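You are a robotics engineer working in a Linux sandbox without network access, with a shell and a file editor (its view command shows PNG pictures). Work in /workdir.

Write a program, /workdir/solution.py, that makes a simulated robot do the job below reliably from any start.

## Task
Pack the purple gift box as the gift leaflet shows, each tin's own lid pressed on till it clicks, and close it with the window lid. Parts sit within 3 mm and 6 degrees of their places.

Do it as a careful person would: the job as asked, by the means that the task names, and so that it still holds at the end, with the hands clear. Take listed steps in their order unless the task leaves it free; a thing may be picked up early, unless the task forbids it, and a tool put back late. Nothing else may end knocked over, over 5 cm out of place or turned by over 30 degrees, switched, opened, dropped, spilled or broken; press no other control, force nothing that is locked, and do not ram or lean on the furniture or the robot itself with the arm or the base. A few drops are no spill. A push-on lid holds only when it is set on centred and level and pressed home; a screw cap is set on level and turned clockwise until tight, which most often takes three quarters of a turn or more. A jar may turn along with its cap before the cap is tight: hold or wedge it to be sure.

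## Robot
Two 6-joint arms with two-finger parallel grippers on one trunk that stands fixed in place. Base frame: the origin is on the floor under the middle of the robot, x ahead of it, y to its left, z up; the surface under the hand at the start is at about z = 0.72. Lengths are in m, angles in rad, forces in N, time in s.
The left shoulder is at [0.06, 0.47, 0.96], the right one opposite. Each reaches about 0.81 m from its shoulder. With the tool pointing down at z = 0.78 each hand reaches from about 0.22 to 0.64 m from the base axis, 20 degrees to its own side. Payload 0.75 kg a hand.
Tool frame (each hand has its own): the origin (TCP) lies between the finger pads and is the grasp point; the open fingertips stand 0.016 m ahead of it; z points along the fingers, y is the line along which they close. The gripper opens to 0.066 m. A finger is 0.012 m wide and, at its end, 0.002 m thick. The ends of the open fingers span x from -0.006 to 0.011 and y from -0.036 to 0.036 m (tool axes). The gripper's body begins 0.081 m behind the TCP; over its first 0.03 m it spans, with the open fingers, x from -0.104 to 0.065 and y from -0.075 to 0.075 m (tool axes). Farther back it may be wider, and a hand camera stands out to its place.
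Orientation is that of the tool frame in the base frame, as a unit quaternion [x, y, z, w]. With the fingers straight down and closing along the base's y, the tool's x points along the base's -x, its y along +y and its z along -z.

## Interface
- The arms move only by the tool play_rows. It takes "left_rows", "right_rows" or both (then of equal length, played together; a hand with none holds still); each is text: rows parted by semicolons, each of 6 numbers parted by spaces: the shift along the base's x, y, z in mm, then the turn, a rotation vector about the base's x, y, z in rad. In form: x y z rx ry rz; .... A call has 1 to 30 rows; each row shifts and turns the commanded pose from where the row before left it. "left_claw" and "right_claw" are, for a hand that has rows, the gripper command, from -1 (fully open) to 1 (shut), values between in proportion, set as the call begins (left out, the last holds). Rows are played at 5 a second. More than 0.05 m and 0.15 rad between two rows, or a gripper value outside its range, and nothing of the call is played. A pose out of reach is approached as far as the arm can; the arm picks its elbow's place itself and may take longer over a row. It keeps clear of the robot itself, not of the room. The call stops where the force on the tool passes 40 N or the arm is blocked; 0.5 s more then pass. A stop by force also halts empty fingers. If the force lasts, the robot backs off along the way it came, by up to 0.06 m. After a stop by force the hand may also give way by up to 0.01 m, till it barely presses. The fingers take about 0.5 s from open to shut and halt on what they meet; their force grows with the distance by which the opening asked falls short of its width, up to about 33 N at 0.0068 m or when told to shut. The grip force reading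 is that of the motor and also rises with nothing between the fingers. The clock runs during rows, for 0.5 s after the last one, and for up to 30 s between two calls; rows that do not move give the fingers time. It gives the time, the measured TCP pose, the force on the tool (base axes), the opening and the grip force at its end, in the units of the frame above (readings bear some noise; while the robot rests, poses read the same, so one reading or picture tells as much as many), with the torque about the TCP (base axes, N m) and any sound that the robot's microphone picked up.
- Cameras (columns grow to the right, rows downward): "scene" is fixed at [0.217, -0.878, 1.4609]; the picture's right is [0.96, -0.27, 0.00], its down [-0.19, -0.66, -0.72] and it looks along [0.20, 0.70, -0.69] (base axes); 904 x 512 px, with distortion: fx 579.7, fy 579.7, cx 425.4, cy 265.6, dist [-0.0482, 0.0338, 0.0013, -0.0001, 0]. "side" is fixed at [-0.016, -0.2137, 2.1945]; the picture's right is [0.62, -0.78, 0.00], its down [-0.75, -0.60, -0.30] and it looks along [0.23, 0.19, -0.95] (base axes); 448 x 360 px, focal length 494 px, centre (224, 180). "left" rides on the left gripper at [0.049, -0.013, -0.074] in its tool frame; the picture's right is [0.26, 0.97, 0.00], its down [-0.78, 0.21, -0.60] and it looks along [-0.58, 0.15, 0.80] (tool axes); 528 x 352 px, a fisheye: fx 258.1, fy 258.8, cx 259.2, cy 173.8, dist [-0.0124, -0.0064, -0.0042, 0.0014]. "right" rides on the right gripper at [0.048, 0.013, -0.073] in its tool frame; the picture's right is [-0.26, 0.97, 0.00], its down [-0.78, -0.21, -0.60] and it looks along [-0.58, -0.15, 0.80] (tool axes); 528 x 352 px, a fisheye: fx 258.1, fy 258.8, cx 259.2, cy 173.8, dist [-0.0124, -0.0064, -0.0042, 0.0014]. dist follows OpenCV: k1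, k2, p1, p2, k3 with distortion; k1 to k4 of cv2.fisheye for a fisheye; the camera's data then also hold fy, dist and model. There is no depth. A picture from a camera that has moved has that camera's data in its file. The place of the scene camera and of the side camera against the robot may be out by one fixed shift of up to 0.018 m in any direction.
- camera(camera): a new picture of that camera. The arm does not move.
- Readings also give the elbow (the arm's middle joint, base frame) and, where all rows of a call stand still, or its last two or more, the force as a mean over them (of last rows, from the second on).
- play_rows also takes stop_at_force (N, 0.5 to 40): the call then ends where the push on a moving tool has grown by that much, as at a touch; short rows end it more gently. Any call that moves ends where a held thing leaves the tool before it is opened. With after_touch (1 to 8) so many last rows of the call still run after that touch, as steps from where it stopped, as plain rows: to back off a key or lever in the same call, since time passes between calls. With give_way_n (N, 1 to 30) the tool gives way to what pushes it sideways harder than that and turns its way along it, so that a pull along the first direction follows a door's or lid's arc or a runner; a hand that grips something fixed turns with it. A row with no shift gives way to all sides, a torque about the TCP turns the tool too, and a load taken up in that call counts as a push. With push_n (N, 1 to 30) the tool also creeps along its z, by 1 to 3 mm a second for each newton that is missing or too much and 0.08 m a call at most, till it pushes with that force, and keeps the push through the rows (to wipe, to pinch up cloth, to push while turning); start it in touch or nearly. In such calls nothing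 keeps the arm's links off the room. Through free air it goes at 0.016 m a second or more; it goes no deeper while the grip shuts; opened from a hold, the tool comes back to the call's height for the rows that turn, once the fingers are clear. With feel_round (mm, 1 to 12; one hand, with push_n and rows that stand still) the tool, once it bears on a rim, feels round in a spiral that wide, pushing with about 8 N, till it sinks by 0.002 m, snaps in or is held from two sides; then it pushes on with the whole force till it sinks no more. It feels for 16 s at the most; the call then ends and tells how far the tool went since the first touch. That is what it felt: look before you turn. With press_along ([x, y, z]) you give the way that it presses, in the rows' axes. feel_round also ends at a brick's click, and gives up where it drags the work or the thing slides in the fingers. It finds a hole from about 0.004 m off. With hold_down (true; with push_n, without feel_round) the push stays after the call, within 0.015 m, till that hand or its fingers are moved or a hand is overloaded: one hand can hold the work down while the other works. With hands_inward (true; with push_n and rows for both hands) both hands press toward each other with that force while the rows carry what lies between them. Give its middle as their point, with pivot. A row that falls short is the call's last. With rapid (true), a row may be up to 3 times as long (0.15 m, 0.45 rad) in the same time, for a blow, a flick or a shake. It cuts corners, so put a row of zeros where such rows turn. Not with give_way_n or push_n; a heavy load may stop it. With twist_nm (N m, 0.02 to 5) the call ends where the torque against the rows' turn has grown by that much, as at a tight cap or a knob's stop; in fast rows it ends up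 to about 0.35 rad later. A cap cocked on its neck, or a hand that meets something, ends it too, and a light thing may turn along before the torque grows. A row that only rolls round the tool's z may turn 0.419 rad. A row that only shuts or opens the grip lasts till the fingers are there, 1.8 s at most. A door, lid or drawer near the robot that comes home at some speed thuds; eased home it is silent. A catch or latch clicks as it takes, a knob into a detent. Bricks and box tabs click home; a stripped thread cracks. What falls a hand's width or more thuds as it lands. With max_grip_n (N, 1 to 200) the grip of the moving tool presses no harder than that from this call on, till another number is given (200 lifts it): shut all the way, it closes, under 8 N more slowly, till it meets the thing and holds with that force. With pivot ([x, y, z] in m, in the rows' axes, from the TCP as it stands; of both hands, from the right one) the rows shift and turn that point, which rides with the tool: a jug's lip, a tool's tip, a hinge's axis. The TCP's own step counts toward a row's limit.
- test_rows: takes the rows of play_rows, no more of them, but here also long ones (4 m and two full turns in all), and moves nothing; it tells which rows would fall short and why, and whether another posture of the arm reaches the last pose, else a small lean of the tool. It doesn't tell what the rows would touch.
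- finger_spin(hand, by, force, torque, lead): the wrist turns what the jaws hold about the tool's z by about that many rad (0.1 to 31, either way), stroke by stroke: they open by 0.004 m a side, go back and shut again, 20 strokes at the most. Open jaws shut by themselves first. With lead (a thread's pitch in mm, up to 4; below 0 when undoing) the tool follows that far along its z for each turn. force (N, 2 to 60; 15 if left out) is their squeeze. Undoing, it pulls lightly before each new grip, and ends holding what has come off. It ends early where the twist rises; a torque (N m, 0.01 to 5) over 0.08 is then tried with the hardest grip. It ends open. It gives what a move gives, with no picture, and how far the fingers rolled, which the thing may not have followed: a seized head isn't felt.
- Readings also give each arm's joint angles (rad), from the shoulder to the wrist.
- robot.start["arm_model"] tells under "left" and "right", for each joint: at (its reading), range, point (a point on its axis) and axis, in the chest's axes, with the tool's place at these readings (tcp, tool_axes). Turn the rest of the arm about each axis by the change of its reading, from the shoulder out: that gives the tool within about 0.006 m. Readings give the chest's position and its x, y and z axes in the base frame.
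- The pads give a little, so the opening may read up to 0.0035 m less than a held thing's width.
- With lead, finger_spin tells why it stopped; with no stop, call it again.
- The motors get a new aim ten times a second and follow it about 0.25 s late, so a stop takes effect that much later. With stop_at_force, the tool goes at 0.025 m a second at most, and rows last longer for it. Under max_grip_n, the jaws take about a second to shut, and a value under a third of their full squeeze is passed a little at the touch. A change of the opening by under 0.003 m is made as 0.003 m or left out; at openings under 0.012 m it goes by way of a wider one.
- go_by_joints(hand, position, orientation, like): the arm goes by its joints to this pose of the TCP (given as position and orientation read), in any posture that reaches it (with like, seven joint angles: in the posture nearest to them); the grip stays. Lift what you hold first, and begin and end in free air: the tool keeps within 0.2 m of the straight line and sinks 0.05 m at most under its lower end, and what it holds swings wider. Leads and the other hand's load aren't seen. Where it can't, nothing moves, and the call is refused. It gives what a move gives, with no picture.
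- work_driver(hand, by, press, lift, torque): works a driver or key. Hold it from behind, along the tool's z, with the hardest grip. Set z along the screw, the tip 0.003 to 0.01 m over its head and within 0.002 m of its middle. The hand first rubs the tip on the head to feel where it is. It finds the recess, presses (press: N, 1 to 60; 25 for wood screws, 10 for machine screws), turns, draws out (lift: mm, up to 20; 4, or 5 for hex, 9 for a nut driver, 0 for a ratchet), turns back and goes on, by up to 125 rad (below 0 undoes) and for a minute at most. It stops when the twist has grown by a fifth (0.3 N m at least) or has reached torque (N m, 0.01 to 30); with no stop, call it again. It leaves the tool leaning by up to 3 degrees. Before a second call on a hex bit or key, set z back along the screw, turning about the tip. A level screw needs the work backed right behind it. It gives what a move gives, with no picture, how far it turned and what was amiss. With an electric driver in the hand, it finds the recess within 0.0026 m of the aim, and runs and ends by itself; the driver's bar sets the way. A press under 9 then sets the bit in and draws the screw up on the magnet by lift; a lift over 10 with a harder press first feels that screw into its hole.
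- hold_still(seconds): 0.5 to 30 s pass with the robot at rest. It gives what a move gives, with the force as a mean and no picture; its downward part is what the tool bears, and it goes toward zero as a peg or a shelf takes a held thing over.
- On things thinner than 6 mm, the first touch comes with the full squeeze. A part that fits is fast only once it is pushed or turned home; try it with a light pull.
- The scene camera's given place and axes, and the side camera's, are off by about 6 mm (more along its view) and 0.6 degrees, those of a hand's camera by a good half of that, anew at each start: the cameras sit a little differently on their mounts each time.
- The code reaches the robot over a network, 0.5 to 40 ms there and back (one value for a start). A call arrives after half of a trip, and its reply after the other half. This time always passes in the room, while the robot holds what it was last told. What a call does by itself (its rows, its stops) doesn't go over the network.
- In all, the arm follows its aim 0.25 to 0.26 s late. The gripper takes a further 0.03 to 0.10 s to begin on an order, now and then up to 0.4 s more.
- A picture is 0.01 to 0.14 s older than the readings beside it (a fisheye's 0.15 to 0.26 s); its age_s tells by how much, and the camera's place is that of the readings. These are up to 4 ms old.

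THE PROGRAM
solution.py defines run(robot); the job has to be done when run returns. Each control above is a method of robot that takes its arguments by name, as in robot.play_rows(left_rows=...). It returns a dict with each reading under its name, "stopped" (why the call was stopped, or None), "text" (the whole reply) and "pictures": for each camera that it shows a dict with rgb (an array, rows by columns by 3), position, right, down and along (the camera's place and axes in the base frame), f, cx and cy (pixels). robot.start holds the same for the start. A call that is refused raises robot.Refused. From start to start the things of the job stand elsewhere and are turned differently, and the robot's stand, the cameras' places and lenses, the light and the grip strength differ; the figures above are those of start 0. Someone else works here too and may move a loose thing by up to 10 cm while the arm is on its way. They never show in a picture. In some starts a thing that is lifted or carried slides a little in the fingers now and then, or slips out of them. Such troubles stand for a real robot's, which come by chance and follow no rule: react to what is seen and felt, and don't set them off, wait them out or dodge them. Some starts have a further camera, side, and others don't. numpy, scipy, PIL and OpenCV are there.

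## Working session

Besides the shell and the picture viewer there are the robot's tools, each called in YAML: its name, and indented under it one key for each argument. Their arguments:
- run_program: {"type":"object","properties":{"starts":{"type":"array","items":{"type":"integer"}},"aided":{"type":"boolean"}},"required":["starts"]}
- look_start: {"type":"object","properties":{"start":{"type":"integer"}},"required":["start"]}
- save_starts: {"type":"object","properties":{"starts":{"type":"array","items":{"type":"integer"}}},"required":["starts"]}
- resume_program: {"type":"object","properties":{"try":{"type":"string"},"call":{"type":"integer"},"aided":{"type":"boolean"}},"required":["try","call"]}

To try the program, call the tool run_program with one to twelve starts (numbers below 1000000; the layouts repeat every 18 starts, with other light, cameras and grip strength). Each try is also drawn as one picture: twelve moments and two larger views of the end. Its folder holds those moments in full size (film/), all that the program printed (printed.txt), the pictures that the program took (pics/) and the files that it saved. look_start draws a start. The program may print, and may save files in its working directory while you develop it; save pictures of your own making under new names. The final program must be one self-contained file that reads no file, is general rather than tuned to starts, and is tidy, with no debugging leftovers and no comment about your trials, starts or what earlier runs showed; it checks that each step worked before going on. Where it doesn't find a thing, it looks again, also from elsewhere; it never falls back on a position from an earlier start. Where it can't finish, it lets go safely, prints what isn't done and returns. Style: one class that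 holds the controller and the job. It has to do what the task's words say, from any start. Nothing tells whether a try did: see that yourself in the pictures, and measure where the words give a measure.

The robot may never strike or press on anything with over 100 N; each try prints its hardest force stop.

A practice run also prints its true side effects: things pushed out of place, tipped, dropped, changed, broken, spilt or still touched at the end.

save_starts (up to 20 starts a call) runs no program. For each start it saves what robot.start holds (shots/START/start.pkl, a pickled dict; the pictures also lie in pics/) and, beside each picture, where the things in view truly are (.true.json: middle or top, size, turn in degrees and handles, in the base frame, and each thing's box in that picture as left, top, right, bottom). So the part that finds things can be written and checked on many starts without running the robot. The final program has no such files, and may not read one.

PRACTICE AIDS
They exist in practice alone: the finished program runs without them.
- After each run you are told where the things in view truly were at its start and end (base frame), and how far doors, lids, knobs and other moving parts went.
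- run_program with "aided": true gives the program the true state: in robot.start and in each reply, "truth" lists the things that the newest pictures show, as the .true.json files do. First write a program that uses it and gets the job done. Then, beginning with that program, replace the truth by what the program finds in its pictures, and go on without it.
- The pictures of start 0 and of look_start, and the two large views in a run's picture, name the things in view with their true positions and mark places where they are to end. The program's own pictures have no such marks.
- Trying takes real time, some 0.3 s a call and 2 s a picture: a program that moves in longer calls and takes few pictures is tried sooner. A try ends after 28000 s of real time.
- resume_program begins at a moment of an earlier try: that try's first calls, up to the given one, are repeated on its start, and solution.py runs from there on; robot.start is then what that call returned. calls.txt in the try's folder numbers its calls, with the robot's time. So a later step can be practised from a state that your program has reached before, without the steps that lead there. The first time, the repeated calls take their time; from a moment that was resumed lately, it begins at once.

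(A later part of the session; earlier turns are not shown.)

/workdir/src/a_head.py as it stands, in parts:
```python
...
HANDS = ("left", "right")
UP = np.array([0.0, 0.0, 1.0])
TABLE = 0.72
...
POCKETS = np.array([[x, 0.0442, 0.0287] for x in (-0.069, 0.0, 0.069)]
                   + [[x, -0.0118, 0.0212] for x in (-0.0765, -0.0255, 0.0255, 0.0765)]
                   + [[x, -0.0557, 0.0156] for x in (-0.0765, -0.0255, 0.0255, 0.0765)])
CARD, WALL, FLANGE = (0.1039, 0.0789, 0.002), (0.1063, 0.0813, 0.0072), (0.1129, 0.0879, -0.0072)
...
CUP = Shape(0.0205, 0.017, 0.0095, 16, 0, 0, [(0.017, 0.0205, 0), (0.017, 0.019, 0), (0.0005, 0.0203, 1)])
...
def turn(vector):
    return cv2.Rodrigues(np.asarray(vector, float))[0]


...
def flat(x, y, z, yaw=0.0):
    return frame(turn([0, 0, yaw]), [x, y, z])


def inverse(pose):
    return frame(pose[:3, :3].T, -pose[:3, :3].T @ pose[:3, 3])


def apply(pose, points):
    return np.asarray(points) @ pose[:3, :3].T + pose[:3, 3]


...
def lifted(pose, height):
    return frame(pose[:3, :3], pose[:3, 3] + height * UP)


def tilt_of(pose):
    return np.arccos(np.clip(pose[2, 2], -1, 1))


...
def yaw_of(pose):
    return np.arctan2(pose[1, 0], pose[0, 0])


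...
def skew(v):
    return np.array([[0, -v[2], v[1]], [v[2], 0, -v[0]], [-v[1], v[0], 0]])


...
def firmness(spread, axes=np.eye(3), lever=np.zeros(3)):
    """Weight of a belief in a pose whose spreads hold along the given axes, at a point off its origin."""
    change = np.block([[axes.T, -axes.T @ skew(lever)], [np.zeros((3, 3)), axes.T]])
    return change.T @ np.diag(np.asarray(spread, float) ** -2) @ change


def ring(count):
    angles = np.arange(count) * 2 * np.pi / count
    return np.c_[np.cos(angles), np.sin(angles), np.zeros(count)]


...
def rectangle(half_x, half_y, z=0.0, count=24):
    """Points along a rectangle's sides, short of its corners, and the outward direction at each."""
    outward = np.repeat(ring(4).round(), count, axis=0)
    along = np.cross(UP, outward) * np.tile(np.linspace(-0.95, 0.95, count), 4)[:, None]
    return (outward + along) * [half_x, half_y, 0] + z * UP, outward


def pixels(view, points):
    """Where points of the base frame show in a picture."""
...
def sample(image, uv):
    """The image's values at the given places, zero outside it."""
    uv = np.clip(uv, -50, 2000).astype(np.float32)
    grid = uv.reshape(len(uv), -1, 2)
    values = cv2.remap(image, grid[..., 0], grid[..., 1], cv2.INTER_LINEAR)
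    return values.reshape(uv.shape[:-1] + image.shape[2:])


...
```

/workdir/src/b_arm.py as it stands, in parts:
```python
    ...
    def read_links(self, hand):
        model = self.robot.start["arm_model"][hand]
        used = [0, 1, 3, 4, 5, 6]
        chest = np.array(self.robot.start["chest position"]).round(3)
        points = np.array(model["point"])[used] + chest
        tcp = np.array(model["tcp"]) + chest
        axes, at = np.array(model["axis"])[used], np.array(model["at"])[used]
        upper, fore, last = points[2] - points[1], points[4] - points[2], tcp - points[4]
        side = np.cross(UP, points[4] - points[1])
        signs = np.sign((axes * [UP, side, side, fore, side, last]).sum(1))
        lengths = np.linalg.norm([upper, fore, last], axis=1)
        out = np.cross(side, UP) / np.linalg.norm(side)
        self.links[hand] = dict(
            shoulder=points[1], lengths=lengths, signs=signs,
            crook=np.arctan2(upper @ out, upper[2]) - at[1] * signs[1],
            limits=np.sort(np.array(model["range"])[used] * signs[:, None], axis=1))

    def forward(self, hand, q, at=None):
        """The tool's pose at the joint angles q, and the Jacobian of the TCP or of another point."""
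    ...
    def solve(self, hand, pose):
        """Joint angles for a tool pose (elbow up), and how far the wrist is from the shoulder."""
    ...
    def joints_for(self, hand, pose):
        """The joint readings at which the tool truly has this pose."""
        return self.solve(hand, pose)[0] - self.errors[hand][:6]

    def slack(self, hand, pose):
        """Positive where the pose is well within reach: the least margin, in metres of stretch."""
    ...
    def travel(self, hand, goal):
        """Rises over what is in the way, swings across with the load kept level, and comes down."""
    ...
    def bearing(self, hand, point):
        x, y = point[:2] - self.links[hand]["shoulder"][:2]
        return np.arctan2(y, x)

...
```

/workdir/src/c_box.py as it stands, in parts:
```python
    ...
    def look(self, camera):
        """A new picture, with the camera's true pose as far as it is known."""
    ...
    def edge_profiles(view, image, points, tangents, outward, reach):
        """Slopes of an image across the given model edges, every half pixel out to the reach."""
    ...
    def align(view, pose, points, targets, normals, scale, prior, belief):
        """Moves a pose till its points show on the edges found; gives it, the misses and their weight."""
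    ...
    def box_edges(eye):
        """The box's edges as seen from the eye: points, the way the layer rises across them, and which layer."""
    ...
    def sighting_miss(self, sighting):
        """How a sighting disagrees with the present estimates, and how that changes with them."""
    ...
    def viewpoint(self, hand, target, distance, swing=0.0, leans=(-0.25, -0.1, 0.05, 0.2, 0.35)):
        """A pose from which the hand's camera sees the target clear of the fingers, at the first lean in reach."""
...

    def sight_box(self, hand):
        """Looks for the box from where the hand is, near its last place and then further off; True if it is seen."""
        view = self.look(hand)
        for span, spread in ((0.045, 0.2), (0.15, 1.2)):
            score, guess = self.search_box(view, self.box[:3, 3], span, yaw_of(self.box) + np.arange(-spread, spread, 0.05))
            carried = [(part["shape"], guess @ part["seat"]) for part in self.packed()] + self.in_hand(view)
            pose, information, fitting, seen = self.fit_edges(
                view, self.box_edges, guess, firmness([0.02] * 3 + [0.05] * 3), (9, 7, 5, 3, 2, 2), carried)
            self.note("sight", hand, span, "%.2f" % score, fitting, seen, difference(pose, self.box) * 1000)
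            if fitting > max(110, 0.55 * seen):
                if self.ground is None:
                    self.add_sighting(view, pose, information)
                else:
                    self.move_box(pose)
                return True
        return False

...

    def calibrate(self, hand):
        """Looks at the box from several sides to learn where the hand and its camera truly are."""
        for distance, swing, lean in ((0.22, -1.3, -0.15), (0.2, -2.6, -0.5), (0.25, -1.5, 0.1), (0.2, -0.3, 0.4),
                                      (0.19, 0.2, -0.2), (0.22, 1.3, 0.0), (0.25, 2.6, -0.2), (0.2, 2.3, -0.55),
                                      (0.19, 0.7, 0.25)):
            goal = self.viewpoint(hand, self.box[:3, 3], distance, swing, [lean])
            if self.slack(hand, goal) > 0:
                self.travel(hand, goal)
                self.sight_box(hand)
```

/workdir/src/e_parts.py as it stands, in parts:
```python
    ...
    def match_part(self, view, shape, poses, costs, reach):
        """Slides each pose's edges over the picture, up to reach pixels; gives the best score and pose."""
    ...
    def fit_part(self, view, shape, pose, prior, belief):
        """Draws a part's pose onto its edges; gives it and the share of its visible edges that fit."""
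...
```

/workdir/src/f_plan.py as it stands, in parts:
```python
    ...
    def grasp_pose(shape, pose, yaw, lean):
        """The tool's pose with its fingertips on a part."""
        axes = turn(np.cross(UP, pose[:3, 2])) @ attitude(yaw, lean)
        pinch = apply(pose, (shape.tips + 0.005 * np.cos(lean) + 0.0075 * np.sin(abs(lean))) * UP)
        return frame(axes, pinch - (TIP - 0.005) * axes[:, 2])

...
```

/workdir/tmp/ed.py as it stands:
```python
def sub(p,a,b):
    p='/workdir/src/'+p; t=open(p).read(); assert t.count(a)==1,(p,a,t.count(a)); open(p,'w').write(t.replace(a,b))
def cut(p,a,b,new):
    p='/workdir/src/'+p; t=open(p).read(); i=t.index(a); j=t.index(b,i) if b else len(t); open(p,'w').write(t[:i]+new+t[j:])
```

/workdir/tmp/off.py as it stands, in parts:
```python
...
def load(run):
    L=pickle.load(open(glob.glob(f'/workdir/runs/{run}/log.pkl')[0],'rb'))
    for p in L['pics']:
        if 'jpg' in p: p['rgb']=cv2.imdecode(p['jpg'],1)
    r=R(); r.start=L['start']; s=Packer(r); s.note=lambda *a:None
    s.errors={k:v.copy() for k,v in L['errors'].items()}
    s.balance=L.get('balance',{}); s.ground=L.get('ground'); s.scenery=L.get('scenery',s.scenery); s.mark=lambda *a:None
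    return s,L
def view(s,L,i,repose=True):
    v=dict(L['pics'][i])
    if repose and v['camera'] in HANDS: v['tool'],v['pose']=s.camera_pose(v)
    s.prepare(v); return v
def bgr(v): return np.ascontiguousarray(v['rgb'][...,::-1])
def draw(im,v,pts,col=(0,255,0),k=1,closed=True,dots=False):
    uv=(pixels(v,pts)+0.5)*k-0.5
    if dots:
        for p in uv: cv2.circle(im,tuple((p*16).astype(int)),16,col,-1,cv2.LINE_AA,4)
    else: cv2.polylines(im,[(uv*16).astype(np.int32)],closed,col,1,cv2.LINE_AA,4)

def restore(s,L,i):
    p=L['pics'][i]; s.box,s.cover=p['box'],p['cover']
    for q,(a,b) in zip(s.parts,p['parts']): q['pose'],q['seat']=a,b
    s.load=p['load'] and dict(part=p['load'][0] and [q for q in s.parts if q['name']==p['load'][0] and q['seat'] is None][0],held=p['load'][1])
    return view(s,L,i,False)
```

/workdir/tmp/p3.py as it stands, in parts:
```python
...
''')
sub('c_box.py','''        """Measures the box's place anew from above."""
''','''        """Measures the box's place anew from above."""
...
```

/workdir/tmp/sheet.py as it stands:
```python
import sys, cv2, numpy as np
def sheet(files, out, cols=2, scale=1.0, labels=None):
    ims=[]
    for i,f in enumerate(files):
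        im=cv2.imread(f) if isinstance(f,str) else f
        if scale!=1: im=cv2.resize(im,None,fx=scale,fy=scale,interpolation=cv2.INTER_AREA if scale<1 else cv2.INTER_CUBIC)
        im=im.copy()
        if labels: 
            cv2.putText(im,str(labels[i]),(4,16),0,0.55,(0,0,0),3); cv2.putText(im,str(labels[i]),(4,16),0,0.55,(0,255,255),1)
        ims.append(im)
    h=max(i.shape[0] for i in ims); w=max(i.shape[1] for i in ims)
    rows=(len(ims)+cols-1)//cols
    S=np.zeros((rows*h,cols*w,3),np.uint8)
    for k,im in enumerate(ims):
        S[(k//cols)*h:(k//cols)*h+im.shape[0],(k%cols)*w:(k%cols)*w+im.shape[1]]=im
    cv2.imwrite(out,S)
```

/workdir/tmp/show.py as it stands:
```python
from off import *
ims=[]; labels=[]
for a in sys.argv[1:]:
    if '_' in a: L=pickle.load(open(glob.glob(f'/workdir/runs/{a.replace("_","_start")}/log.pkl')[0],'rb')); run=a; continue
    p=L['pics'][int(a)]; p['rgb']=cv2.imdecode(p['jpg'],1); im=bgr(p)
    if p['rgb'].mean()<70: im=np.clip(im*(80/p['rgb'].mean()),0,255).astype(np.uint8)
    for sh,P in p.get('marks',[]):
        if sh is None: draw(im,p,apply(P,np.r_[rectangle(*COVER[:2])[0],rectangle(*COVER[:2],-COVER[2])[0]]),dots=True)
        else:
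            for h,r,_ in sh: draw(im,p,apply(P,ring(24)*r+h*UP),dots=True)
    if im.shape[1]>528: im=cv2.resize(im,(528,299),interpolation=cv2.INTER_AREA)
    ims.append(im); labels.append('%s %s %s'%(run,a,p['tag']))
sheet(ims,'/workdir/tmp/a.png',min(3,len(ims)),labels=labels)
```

View /workdir/tmp/a.png

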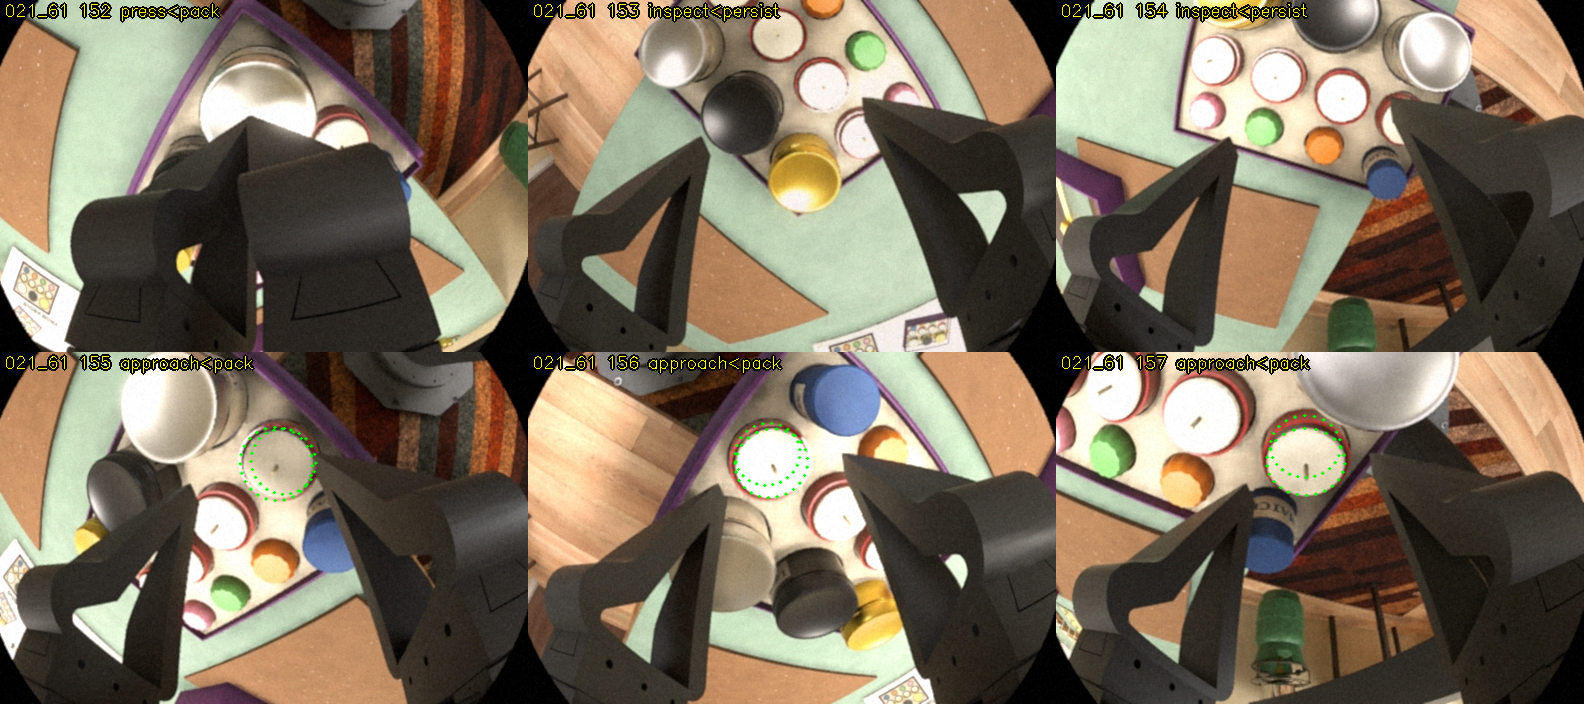

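```bash
cd /workdir/tmp && grep -E "pic (49|50|51) " -A4 ../runs/021_start47/log.txt | cut -c1-140 | grep -v pic; python3 show.py 021_38 96 97 98 021_47 49 50 51
```

```text
[216] seen [-3.4 18.6  0.1 -0.5  0.1 -0. ] foot 6.1 tilt 0.00 score 0.45
[216] plan red cup 0.94 left yaw 0.48 lean 0.60 None [0.94, 1.32, 1.58, 1.34, 1.34, 1.34, 1.34, 4.9, 4.9, 4.9]
[226] seen [  6.2 -15.4  -1.2   1.5  -0.7   0. ] foot 4.9 tilt 0.00 score 0.67
[226] plan red cup 0.94 left yaw -1.54 lean 0.60 None [0.94, 1.32, 1.58, 1.34, 1.33, 1.34, 1.34, 4.9, 4.9, 4.9]
[236] seen [-5.4 13.7  1.5 -1.3  0.6 -0. ] foot 6.4 tilt 0.00 score 0.45
[239] at grasp [-0.3  0.7 -0.1  1.6  7.1  3.1] [-7.3, 1.3, 5.0]
[243] width 0.0
[243] MISHAP the fingers missed the red cup
```

View /workdir/tmp/a.png

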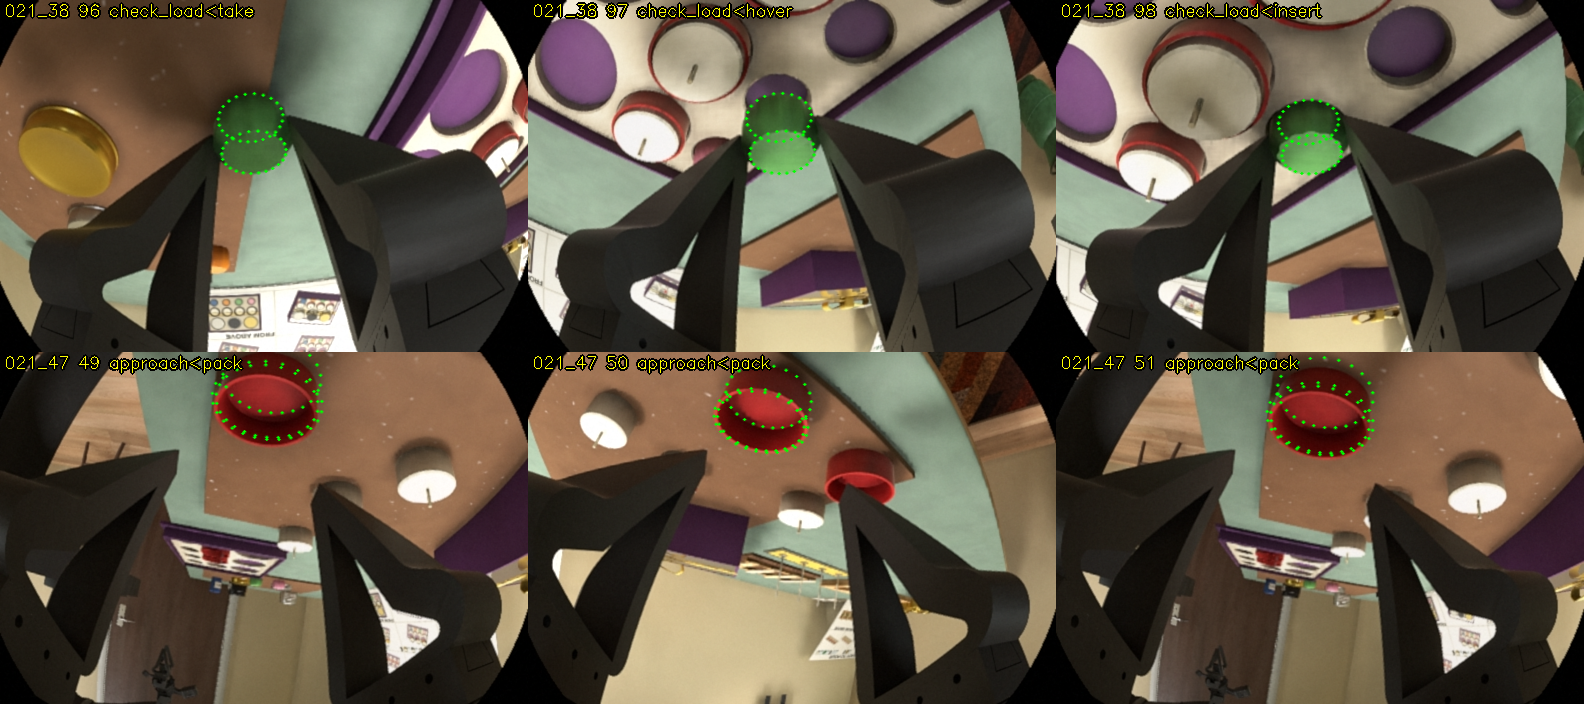

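```bash
cd /workdir/tmp && cat > m4.py <<'EOF'
from off import *
np.set_printoptions(precision=2)
s,L=load('021_start47'); ims=[]
print(s.errors['left']*1000)
for i in (49,50,51):
    v=restore(s,L,i); T=[t for t in v['truth'] if 'cup' in t['name']]; m=v['marks'][0][1]
    t=min(T,key=lambda t:np.linalg.norm(np.array(t['centre'][:2])-m[:2,3])); P=flat(*t['centre'][:2],t['foot_top_z'][0])
    print(i,v['joints'],v['tool'][:3,3]*1000,P[:3,3]*1000,m[:3,3]*1000, v.get('age_s'))
    im=cv2.resize(bgr(v),None,fx=2,fy=2)
    for tt in v['truth']:
        if 'cup' in tt['name'] or 'refill' in tt['name']: draw(im,v,np.array([*tt['centre'][:2],tt['foot_top_z'][0]+.017])+ring(30)*.02,k=2,dots=True)
    draw(im,v,apply(s.box,rectangle(*WALL)[0]),k=2,dots=True)
    ims.append(im[:560,200:1000])
    b=s.fit_part(v,CUP,P,P,firmness([.03]*3+[.01]*3)); 
    sc,p=s.match_part(v,CUP,[lifted(P,z) for z in np.arange(-.01,.03,.002)],[0]*20,50); print(sc,(p-P)[:3,3]*1000)
sheet(ims[:2],'a.png',2)
for m in L['moves']:
    if 205<m[4]['clock']<240: print('%.1f'%m[4]['clock'],m[2],m[3],m[4]['left_force'],m[4]['stopped'])
EOF
python3 m4.py
```

```text
[14.53  0.41 -0.05 17.29 -2.13 58.49  1.29 -0.88 -0.56 -1.06 -1.29  0.37]
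49 [-0.3   0.51  2.01 -1.04  0.68  2.05] [421.37 253.25 781.42] [418. 250. 726.] [416.63 266.65 726.1 ] None
0.4872034958354028 [-2.23 26.65 12.  ]
50 [-0.81  0.49  2.06  1.01  0.69 -2.21] [411.44 263.97 782.4 ] [418. 250. 726.] [422.78 251.28 724.88] None
0.7011236686275036 [10.66  4.23 -8.  ]
51 [-0.29  0.52  2.01 -1.03  0.69  2.05] [421.49 258.02 778.  ] [418. 250. 726.] [417.34 264.96 726.42] None
0.47560935573274743 [-1.84 28.68 12.  ]
206.3 [-0.98  1.06  0.93 -0.04  0.72 -0.13] [-0.98  1.06  0.92 -0.03  0.72 -0.13] [-0.4, 0.4, 5.5] None
208.2 [-0.98  0.89  1.06 -0.03  0.7  -0.13] [-0.98  0.95  1.05 -0.03  0.72 -0.13] [11.0, -18.1, -5.6] None
211.3 [-0.98  0.89  1.06 -0.03  0.7   1.17] [-0.98  0.95  1.06 -0.02  0.71  1.16] [7.9, -12.5, -5.2] None
213.3 [-0.98  0.89  1.06 -0.03  0.7   1.17] [-0.98  0.94  1.06 -0.03  0.71  1.17] [4.0, -8.1, -5.8] None
216.2 [-0.29  0.48  2.01 -1.04  0.68  2.06] [-0.3   0.51  2.01 -1.04  0.68  2.05] [10.8, -4.0, -6.7] None
217.7 [-0.29  0.48  2.01 -1.04  0.68  2.06] [-0.3   0.51  2.01 -1.04  0.68  2.05] [10.1, -2.4, -6.9] None
226.2 [-0.81  0.49  2.06  1.02  0.68 -2.21] [-0.81  0.49  2.06  1.01  0.69 -2.21] [2.7, -1.6, 4.3] None
227.6 [-0.81  0.49  2.06  1.02  0.68 -2.21] [-0.81  0.49  2.06  1.01  0.69 -2.21] [2.1, -2.2, 4.1] None
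236.1 [-0.28  0.52  2.   -1.03  0.69  2.05] [-0.29  0.52  2.01 -1.03  0.69  2.05] [-7.8, 2.6, 5.1] None
237.6 [-0.25  0.54  2.04 -1.08  0.67  2.14] [-0.26  0.55  2.05 -1.09  0.67  2.15] [3.5, -0.7, 3.4] None
238.9 [-0.25  0.58  2.02 -1.1   0.67  2.17] [-0.25  0.58  2.04 -1.1   0.67  2.17] [-7.3, 1.3, 5.0] None
```

View /workdir/tmp/a.png

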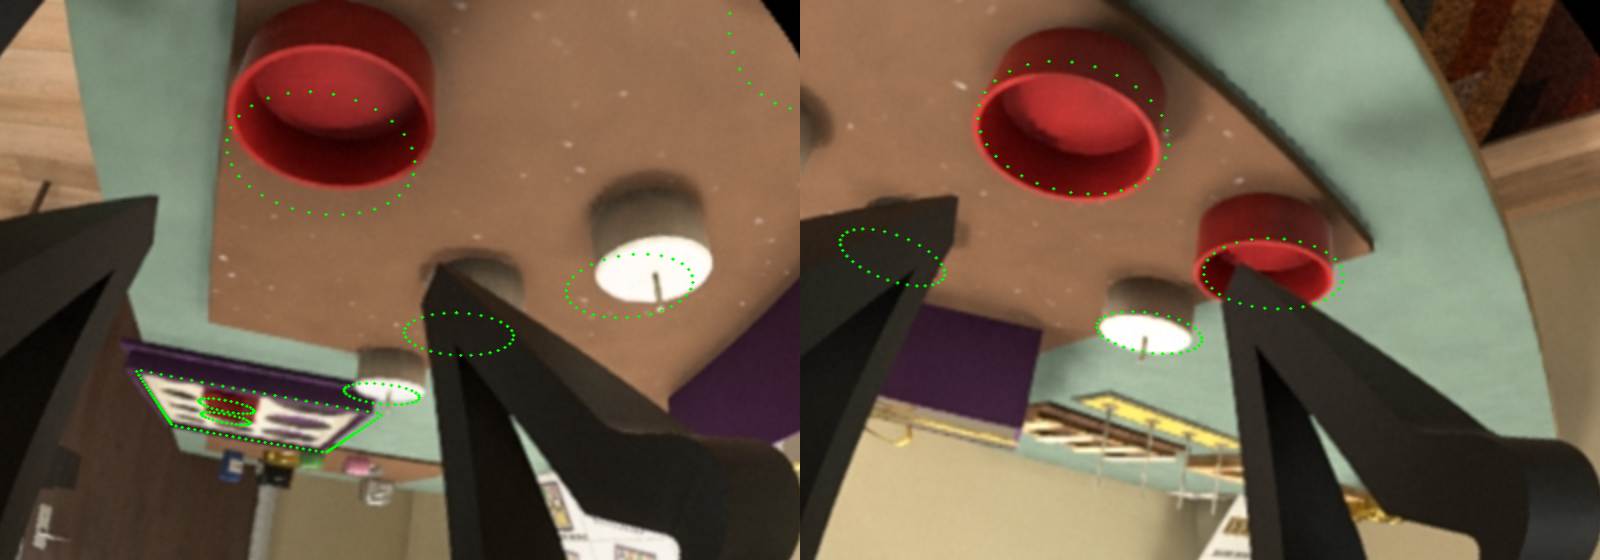

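```bash
cd /workdir/tmp && cat > m5.py <<'EOF'
from off import *
np.set_printoptions(precision=1)
s,L=load('021_start47')
v=restore(s,L,49)
from scipy.optimize import least_squares
T={tuple(np.round(t['centre'][:2],2)):t for t in v['truth']}
def top(x,y):
    t=min(v['truth'],key=lambda t:np.hypot(t['centre'][0]-x,t['centre'][1]-y)); return np.array([*t['centre'][:2],t['foot_top_z'][0]+.0173])
pts=np.array([top(.418,.25),top(.514,.24),top(.49,.085),apply(s.box,[0,0,0])])
uv=(np.array([[331,112],[653,268],[391,391],[252,405]])+[200,0])/2
def res(e,w):
    tool=s.forward('left',v['joints']+s.errors['left'][:6]+e)[0]; u=dict(v,pose=tool@inverse(v['tool'])@v['pose'])
    r=pixels(u,pts[0]+ring(4)*.0205); 
    return np.r_[(pixels(u,pts)-uv).ravel(),np.ptp(pixels(u,pts[0]+ring(40)*.0205)[:,0])-103,e*w]
for k in range(6):
    r=least_squares(lambda x:res(np.eye(6)[k]*x[0],0),[0.]); print(k,r.x*1000,np.sqrt(2*r.cost).round(1))
r=least_squares(lambda e:res(e,10),np.zeros(6)); print(r.x*1000,r.fun[:9])
print([ (g['camera'][0],np.round(g['joints'][3],2)) for g in L['sightings']])
print(np.sqrt(np.diag(L['cov']))[:12]*1000)
EOF
python3 m5.py; grep -E "surprise" ../runs/021_start47/log.txt | awk '{printf "%s ",$3}'; awk '/pic 57 /,/pic 63 /' ../runs/021_start47/log.txt | grep -v sink | cut -c1-110
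```

```text
0 [-17.] 22.3
1 [-12.2] 25.6
2 [-7.] 29.5
3 [-37.6] 25.7
4 [21.1] 26.5
5 [38.4] 29.9
[-27.7   6.6 -37.4  41.3  17.7 -85.3] [ 0.1  0.1  0.6  0.4 -1.9 -2.1  1.2  1.5  0. ]
[('r', np.float64(0.0)), ('r', np.float64(0.4)), ('r', np.float64(-0.27)), ('r', np.float64(-0.16)), ('r', np.float64(-0.65)), ('r', np.float64(0.14)), ('l', np.float64(-0.0))]
[ 5.4  5.2  6.2  7.2  7.  11.   2.9  2.7  4.3  5.4  5.9  5.9]
5 9 27 13 5 3 [283] pic 57 left approach<pack
[283] seen [ 4.3 -3.3 -1.7  0.2  0.3 -0. ] foot 4.3 tilt 0.00 score 0.64
[286] at grasp [ 0.1 -0.  -0.1  6.8 -2.2 -1.4] [-5.3, 6.2, 4.9]
[288] width 39.0
[288] pic 58 left check_load<take
[288]   held [-0.8 -3.7  0.8  7.3 -5.3 -5.1] 0.58
[290] release 0.16
[295] pic 59 left check_load<hover
[295]   held [-1.2 -0.7  1.  -6.2 -4.5  3.8] 0.67
[295]   box 153 203 [ 3.   0.9 -1.3  4.8 -2.4  3.1]
[298]   -1 [  1.3  -2.8   8.4 -15.2 -11.1   4.2] [1.4, -0.6, 3.9]
[304] pic 60 left check_load<insert
[304]   held [ 0.2 -0.3 -0.2  0.9 -1.2 -0.3] 0.59
[304]   depth 6.2 [ 0.3 -1.7 -0.2] 0.02
[307] pic 61 left check_seat<insert
[307]   box 202 263 [-1.9  3.1 -1.3  4.3 -2.5  1.5]
[310] pic 62 left check_seat<insert
[310]   box 181 249 [ 4.5  5.1 -2.   9.3 -4.9 -1.9]
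[310] SEAT red cup 0.00 0.76 (np.int64(0), array([ 0., -1.]), np.float64(240.0)) [(0.725, 0)]
[310] plan red cup 1.34 left yaw -0.40 lean 0.00 [430. 120. 726.] [9.0, 1.34, 1.77, 1.84, 1.84, 1.47, 1.84, 4.
[319] pic 63 left approach<pack
```

```bash
cd /workdir/tmp && for r in ../runs/019_* ../runs/02[01]_*; do python3 - $r <<'EOF'
import sys,pickle
L=pickle.load(open(sys.argv[1]+'/log.pkl','rb')); c=[g['camera'][0] for g in L['sightings']]
print(sys.argv[1][-11:],c.count('r'),c.count('l'),sum('calibrate' in p['tag'] for p in L['pics']),end=' | ')
EOF
done; cat > f5.py <<'EOF'
from ed import *
cut('c_box.py','    def calibrate','','''    def outlooks(self, hand, view, distances):
        """Poses well within reach from which the hand's camera, as in this picture, has the box in plain sight."""
        points, poses = apply(self.box, np.r_[rectangle(*CARD, count=5)[0], POCKETS * [1, 1, 0]]), []
        inward = turn([0, 0, self.bearing(hand, self.box[:3, 3])]) @ [-1, 0, 0]
        for distance, shift, swing, lean in product(distances, (0, 0.06, 0.12), np.linspace(-2.6, 2.6, 9),
                                                    (-0.5, -0.25, 0.0, 0.25, 0.5)):
            pose = self.viewpoint(hand, self.box[:3, 3] + shift * inward, distance, swing, [lean])
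            camera = pose @ inverse(view["tool"]) @ view["pose"]
            ray = camera[:3, 3] - self.box[:3, 3]
            shown = sample(view["free"], pixels(dict(view, pose=camera), points)).mean()
            if self.slack(hand, pose) > 0.012 and shown > 0.8 and ray[2] > 0.72 * np.linalg.norm(ray):
                poses.append(pose)
        return poses

    def calibrate(self, hand):
        """Looks at the box from postures that differ most, to learn where the hand and its camera truly are."""
        poses = self.outlooks(hand, self.look(hand), (0.2, 0.26))
        postures = np.array([self.joints_for(hand, pose) for pose in poses]).reshape(-1, 6) * [2, 2, 1.5, 1.5, 1.5, 0.6]
        gaps, chosen = np.full(len(poses), np.inf), []
        for _ in range(min(9, len(poses))):
            chosen.append(gaps.argmax())
            gaps = np.minimum(gaps, np.linalg.norm(postures - postures[chosen[-1]], axis=1))
        for index in sorted(chosen, key=lambda index: postures[index, 5]):
            self.travel(hand, poses[index])
            self.sight_box(hand)
''')
EOF
cp ../src/c_box.py /tmp/c_old.py; python3 f5.py; cat > m6.py <<'EOF'
from off import *
np.set_printoptions(precision=1)
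def sim(s,hand,v,poses):
    spread=np.array([0.02,0.007,0.007,0.05,0.01,0.04,0.003,0.003,0.006,0.006,0.006,0.006]); I=np.diag(np.r_[spread,.002,.002,.005]**-2.); n=0
    for pose in poses:
        cam=pose@inverse(v['tool'])@v['pose']; u=dict(v,pose=cam,tool=pose,joints=s.joints_for(hand,pose))
        pts,rise,_=s.box_edges(apply(inverse(s.box),cam[:3,3])); w=apply(s.box,pts); rise=rise@s.box[:3,:3].T
        uv,nrm,_,_,ok=s.edge_profiles(u,u['layers'],w,np.cross(UP,rise),rise,2)
        _,_,inf=s.align(u,s.box,pts[ok],uv[ok],nrm[ok],1,s.box,np.eye(6)); inf*=.6
        arm=np.r_[np.c_[np.eye(3),-skew(s.box[:3,3]-pose[:3,3])],np.c_[np.zeros((3,3)),np.eye(3)]]
        noise=np.linalg.inv(inf+np.eye(6))*.36+arm@np.diag(np.r_[[.0003]*3,[.0015]*3]**2)@arm.T
        s.places=[np.array([*s.box[:2,3],yaw_of(s.box)])]
        _,J=s.sighting_miss(dict(camera=hand,joints=u['joints'],mount=v['mount'],place=0,seen=inverse(cam)@s.box,whiten=np.linalg.inv(np.linalg.cholesky(noise))))
        f=12*HANDS.index(hand); J=np.c_[J[:,f:f+12],J[:,24:]]; I+=J.T@J
    C=np.linalg.inv(I); out=[]
    for d,sw,lean in ((.45,0,0),(.45,1.5,0),(.45,-1.5,0),(.65,0,.42),(.43,-1,.6),(.43,1,.6)):
        sh=s.links[hand]['shoulder']; t=s.grasp_pose(CUP,flat(sh[0]+d,sh[1],TABLE),sw,lean); J=s.forward(hand,s.solve(hand,t)[0])[1]
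        out.append(np.sqrt((J@C[:6,:6]@J.T)[2,2])*1000)
    return np.array(out)
for run in ('021_start47','021_start61','021_start27','021_start38'):
    s,L=load(run)
    for hand in HANDS:
        i=[k for k,p in enumerate(L['pics']) if p['camera']==hand and p['tag'].startswith('sight_box')][0]; v=restore(s,L,i); v=view(s,L,i)
        old=[g for d,sw,l in ((0.22,-1.3,-0.15),(0.2,-2.6,-0.5),(0.25,-1.5,0.1),(0.2,-0.3,0.4),(0.19,0.2,-0.2),(0.22,1.3,0.0),(0.25,2.6,-0.2),(0.2,2.3,-0.55),(0.19,0.7,0.25)) for g in [s.viewpoint(hand,s.box[:3,3],d,sw,[l])] if s.slack(hand,g)>0]
        new=[]; s.travel=lambda h,g:new.append(g); s.sight_box=lambda h:0; s.look=lambda h:v; s.calibrate(hand)
        print(run[-2:],hand[0],'%.2f'%s.distance(hand,s.box[:3,3]),len(old),sim(s,hand,v,old+[v['tool']]),len(s.outlooks(hand,v,(.2,.26))),sim(s,hand,v,new+[v['tool']]),'q3',np.array([s.solve(hand,g)[0][3] for g in new]))
EOF
echo; python3 m6.py
```

```text
019_start19 6 7 11 | 019_start22 6 4 8 | 020_start29 6 1 5 | 020_start34 5 1 4 | 020_start40 6 4 8 | 020_start43 5 1 4 | 021_start27 10 4 12 | 021_start38 6 6 10 | 021_start47 6 1 5 | 021_start61 5 1 4 | 
47 l 0.75 0 [2.1 2.1 2.1 2.7 2.2 2.2] 1 [1.3 1.3 1.3 1.7 1.4 1.4] q3 [0.]
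47 r 0.62 5 [0.5 0.5 0.5 0.6 0.4 0.4] 34 [0.4 0.4 0.4 0.5 0.3 0.3] q3 [-0.4  0.3  0.5 -0.1  0.  -0.  -0.5  0.   0.4]
61 l 0.76 0 [2.1 2.1 2.1 2.7 2.2 2.2] 1 [1.2 1.2 1.2 1.6 1.3 1.3] q3 [0.]
61 r 0.61 5 [0.5 0.5 0.5 0.6 0.4 0.4] 35 [0.3 0.3 0.3 0.4 0.3 0.3] q3 [ 0.2 -0.5  0.5 -0.4  0.   0.   0.   0.4  0.2]
27 l 0.67 3 [0.5 0.5 0.5 0.7 0.5 0.5] 13 [0.4 0.4 0.4 0.5 0.4 0.4] q3 [ 0.2  0.   0.   0.  -0.5  0.2  0.  -0.3  0.5]
27 r 0.52 9 [0.4 0.4 0.4 0.6 0.4 0.4] 51 [0.3 0.3 0.3 0.4 0.3 0.3] q3 [ 0.4  0.   0.6  0.6 -0.6 -0.1 -0.2  0.5 -0.2]
38 l 0.58 6 [0.5 0.5 0.5 0.6 0.4 0.4] 47 [0.3 0.3 0.3 0.4 0.3 0.3] q3 [-0.5 -0.2  0.5  0.6  0.   0.  -0.6  0.5 -0.3]
38 r 0.58 7 [0.4 0.4 0.4 0.6 0.4 0.4] 37 [0.3 0.3 0.3 0.4 0.2 0.2] q3 [ 0.5  0.3 -0.6 -0.4  0.  -0.  -0.6  0.5 -0.5]
```

```bash
cd /workdir/tmp && cat > m7.py <<'EOF'
from off import *
np.set_printoptions(precision=1)
KEY={'red':'cup','refill':'refill','blue':'match'}
rows=[]
for run in ('021_start47','021_start61','021_start27','021_start38','020_start34','020_start29','020_start43','020_start40','019_start19','019_start22'):
    L=pickle.load(open(f'/workdir/runs/{run}/log.pkl','rb')); E=[]
    for i,p in enumerate(L['pics']):
        if p['tag']=='approach<pack' and p['truth']:
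            m=p['marks'][0][1]; t=min(p['truth'],key=lambda t:np.linalg.norm(np.array(t['centre'][:2])-m[:2,3]))
            e=(m[:3,3]-np.r_[t['centre'][:2],t['foot_top_z'][0]])*1000
            if np.linalg.norm(e[:2])<30 and tilt_of(m)<.05: E.append((i,p['camera'][0],p['joints'],e,np.arcsin(-p['tool'][2,0])))
    for h in 'lr':
        base=[e[3] for e in E if e[1]==h and abs(e[2][3])<.4]
        if not base: continue
        base=np.median(base,axis=0)
        for i,hh,q,e,lean in E:
            if hh==h and abs(q[3])>.6: print(run[-7:],i,h,'q3 %.2f q4 %.2f q5 %.1f lean %.2f'%(q[3],q[4],q[5],lean),e-base,'err3 %.0f'%(L['errors'][dict(l='left',r='right')[h]][3]*1000))
EOF
python3 m7.py
```

```text
start47 49 l q3 -1.04 q4 0.68 q5 2.1 lean 0.60 [-2.5 11.   0.5] err3 17
start47 50 l q3 1.01 q4 0.69 q5 -2.2 lean 0.60 [ 3.7 -4.4 -0.7] err3 17
start47 51 l q3 -1.03 q4 0.69 q5 2.1 lean 0.60 [-1.7  9.3  0.8] err3 17
start47 57 l q3 1.03 q4 0.63 q5 -2.1 lean 0.59 [ 2.6 -3.  -1.3] err3 17
start47 87 l q3 1.00 q4 0.47 q5 -1.7 lean 0.60 [ 0.7 -2.1 -0.5] err3 17
start61 41 l q3 -0.87 q4 0.50 q5 1.6 lean 0.52 [-1.1  3.3 -0.2] err3 -19
start61 42 l q3 0.93 q4 0.49 q5 -1.6 lean 0.52 [ 0.5 -2.  -0.2] err3 -19
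start61 60 l q3 -0.78 q4 0.55 q5 1.4 lean 0.60 [-0.9  2.  -1.5] err3 -19
start27 85 l q3 -0.80 q4 0.53 q5 1.9 lean 0.42 [-0.5  0.4 -0.7] err3 11
start38 89 r q3 -0.67 q4 0.51 q5 1.2 lean 0.42 [ 0.6 -0.7  0.1] err3 79
start34 68 l q3 -0.84 q4 0.50 q5 1.7 lean 0.42 [-3.7 -0.3  1.4] err3 48
start34 69 l q3 0.74 q4 0.50 q5 -1.6 lean 0.42 [4.4 5.8 2.2] err3 48
start34 70 l q3 -0.83 q4 0.50 q5 1.7 lean 0.42 [-2.5 -3.6  1.3] err3 48
```

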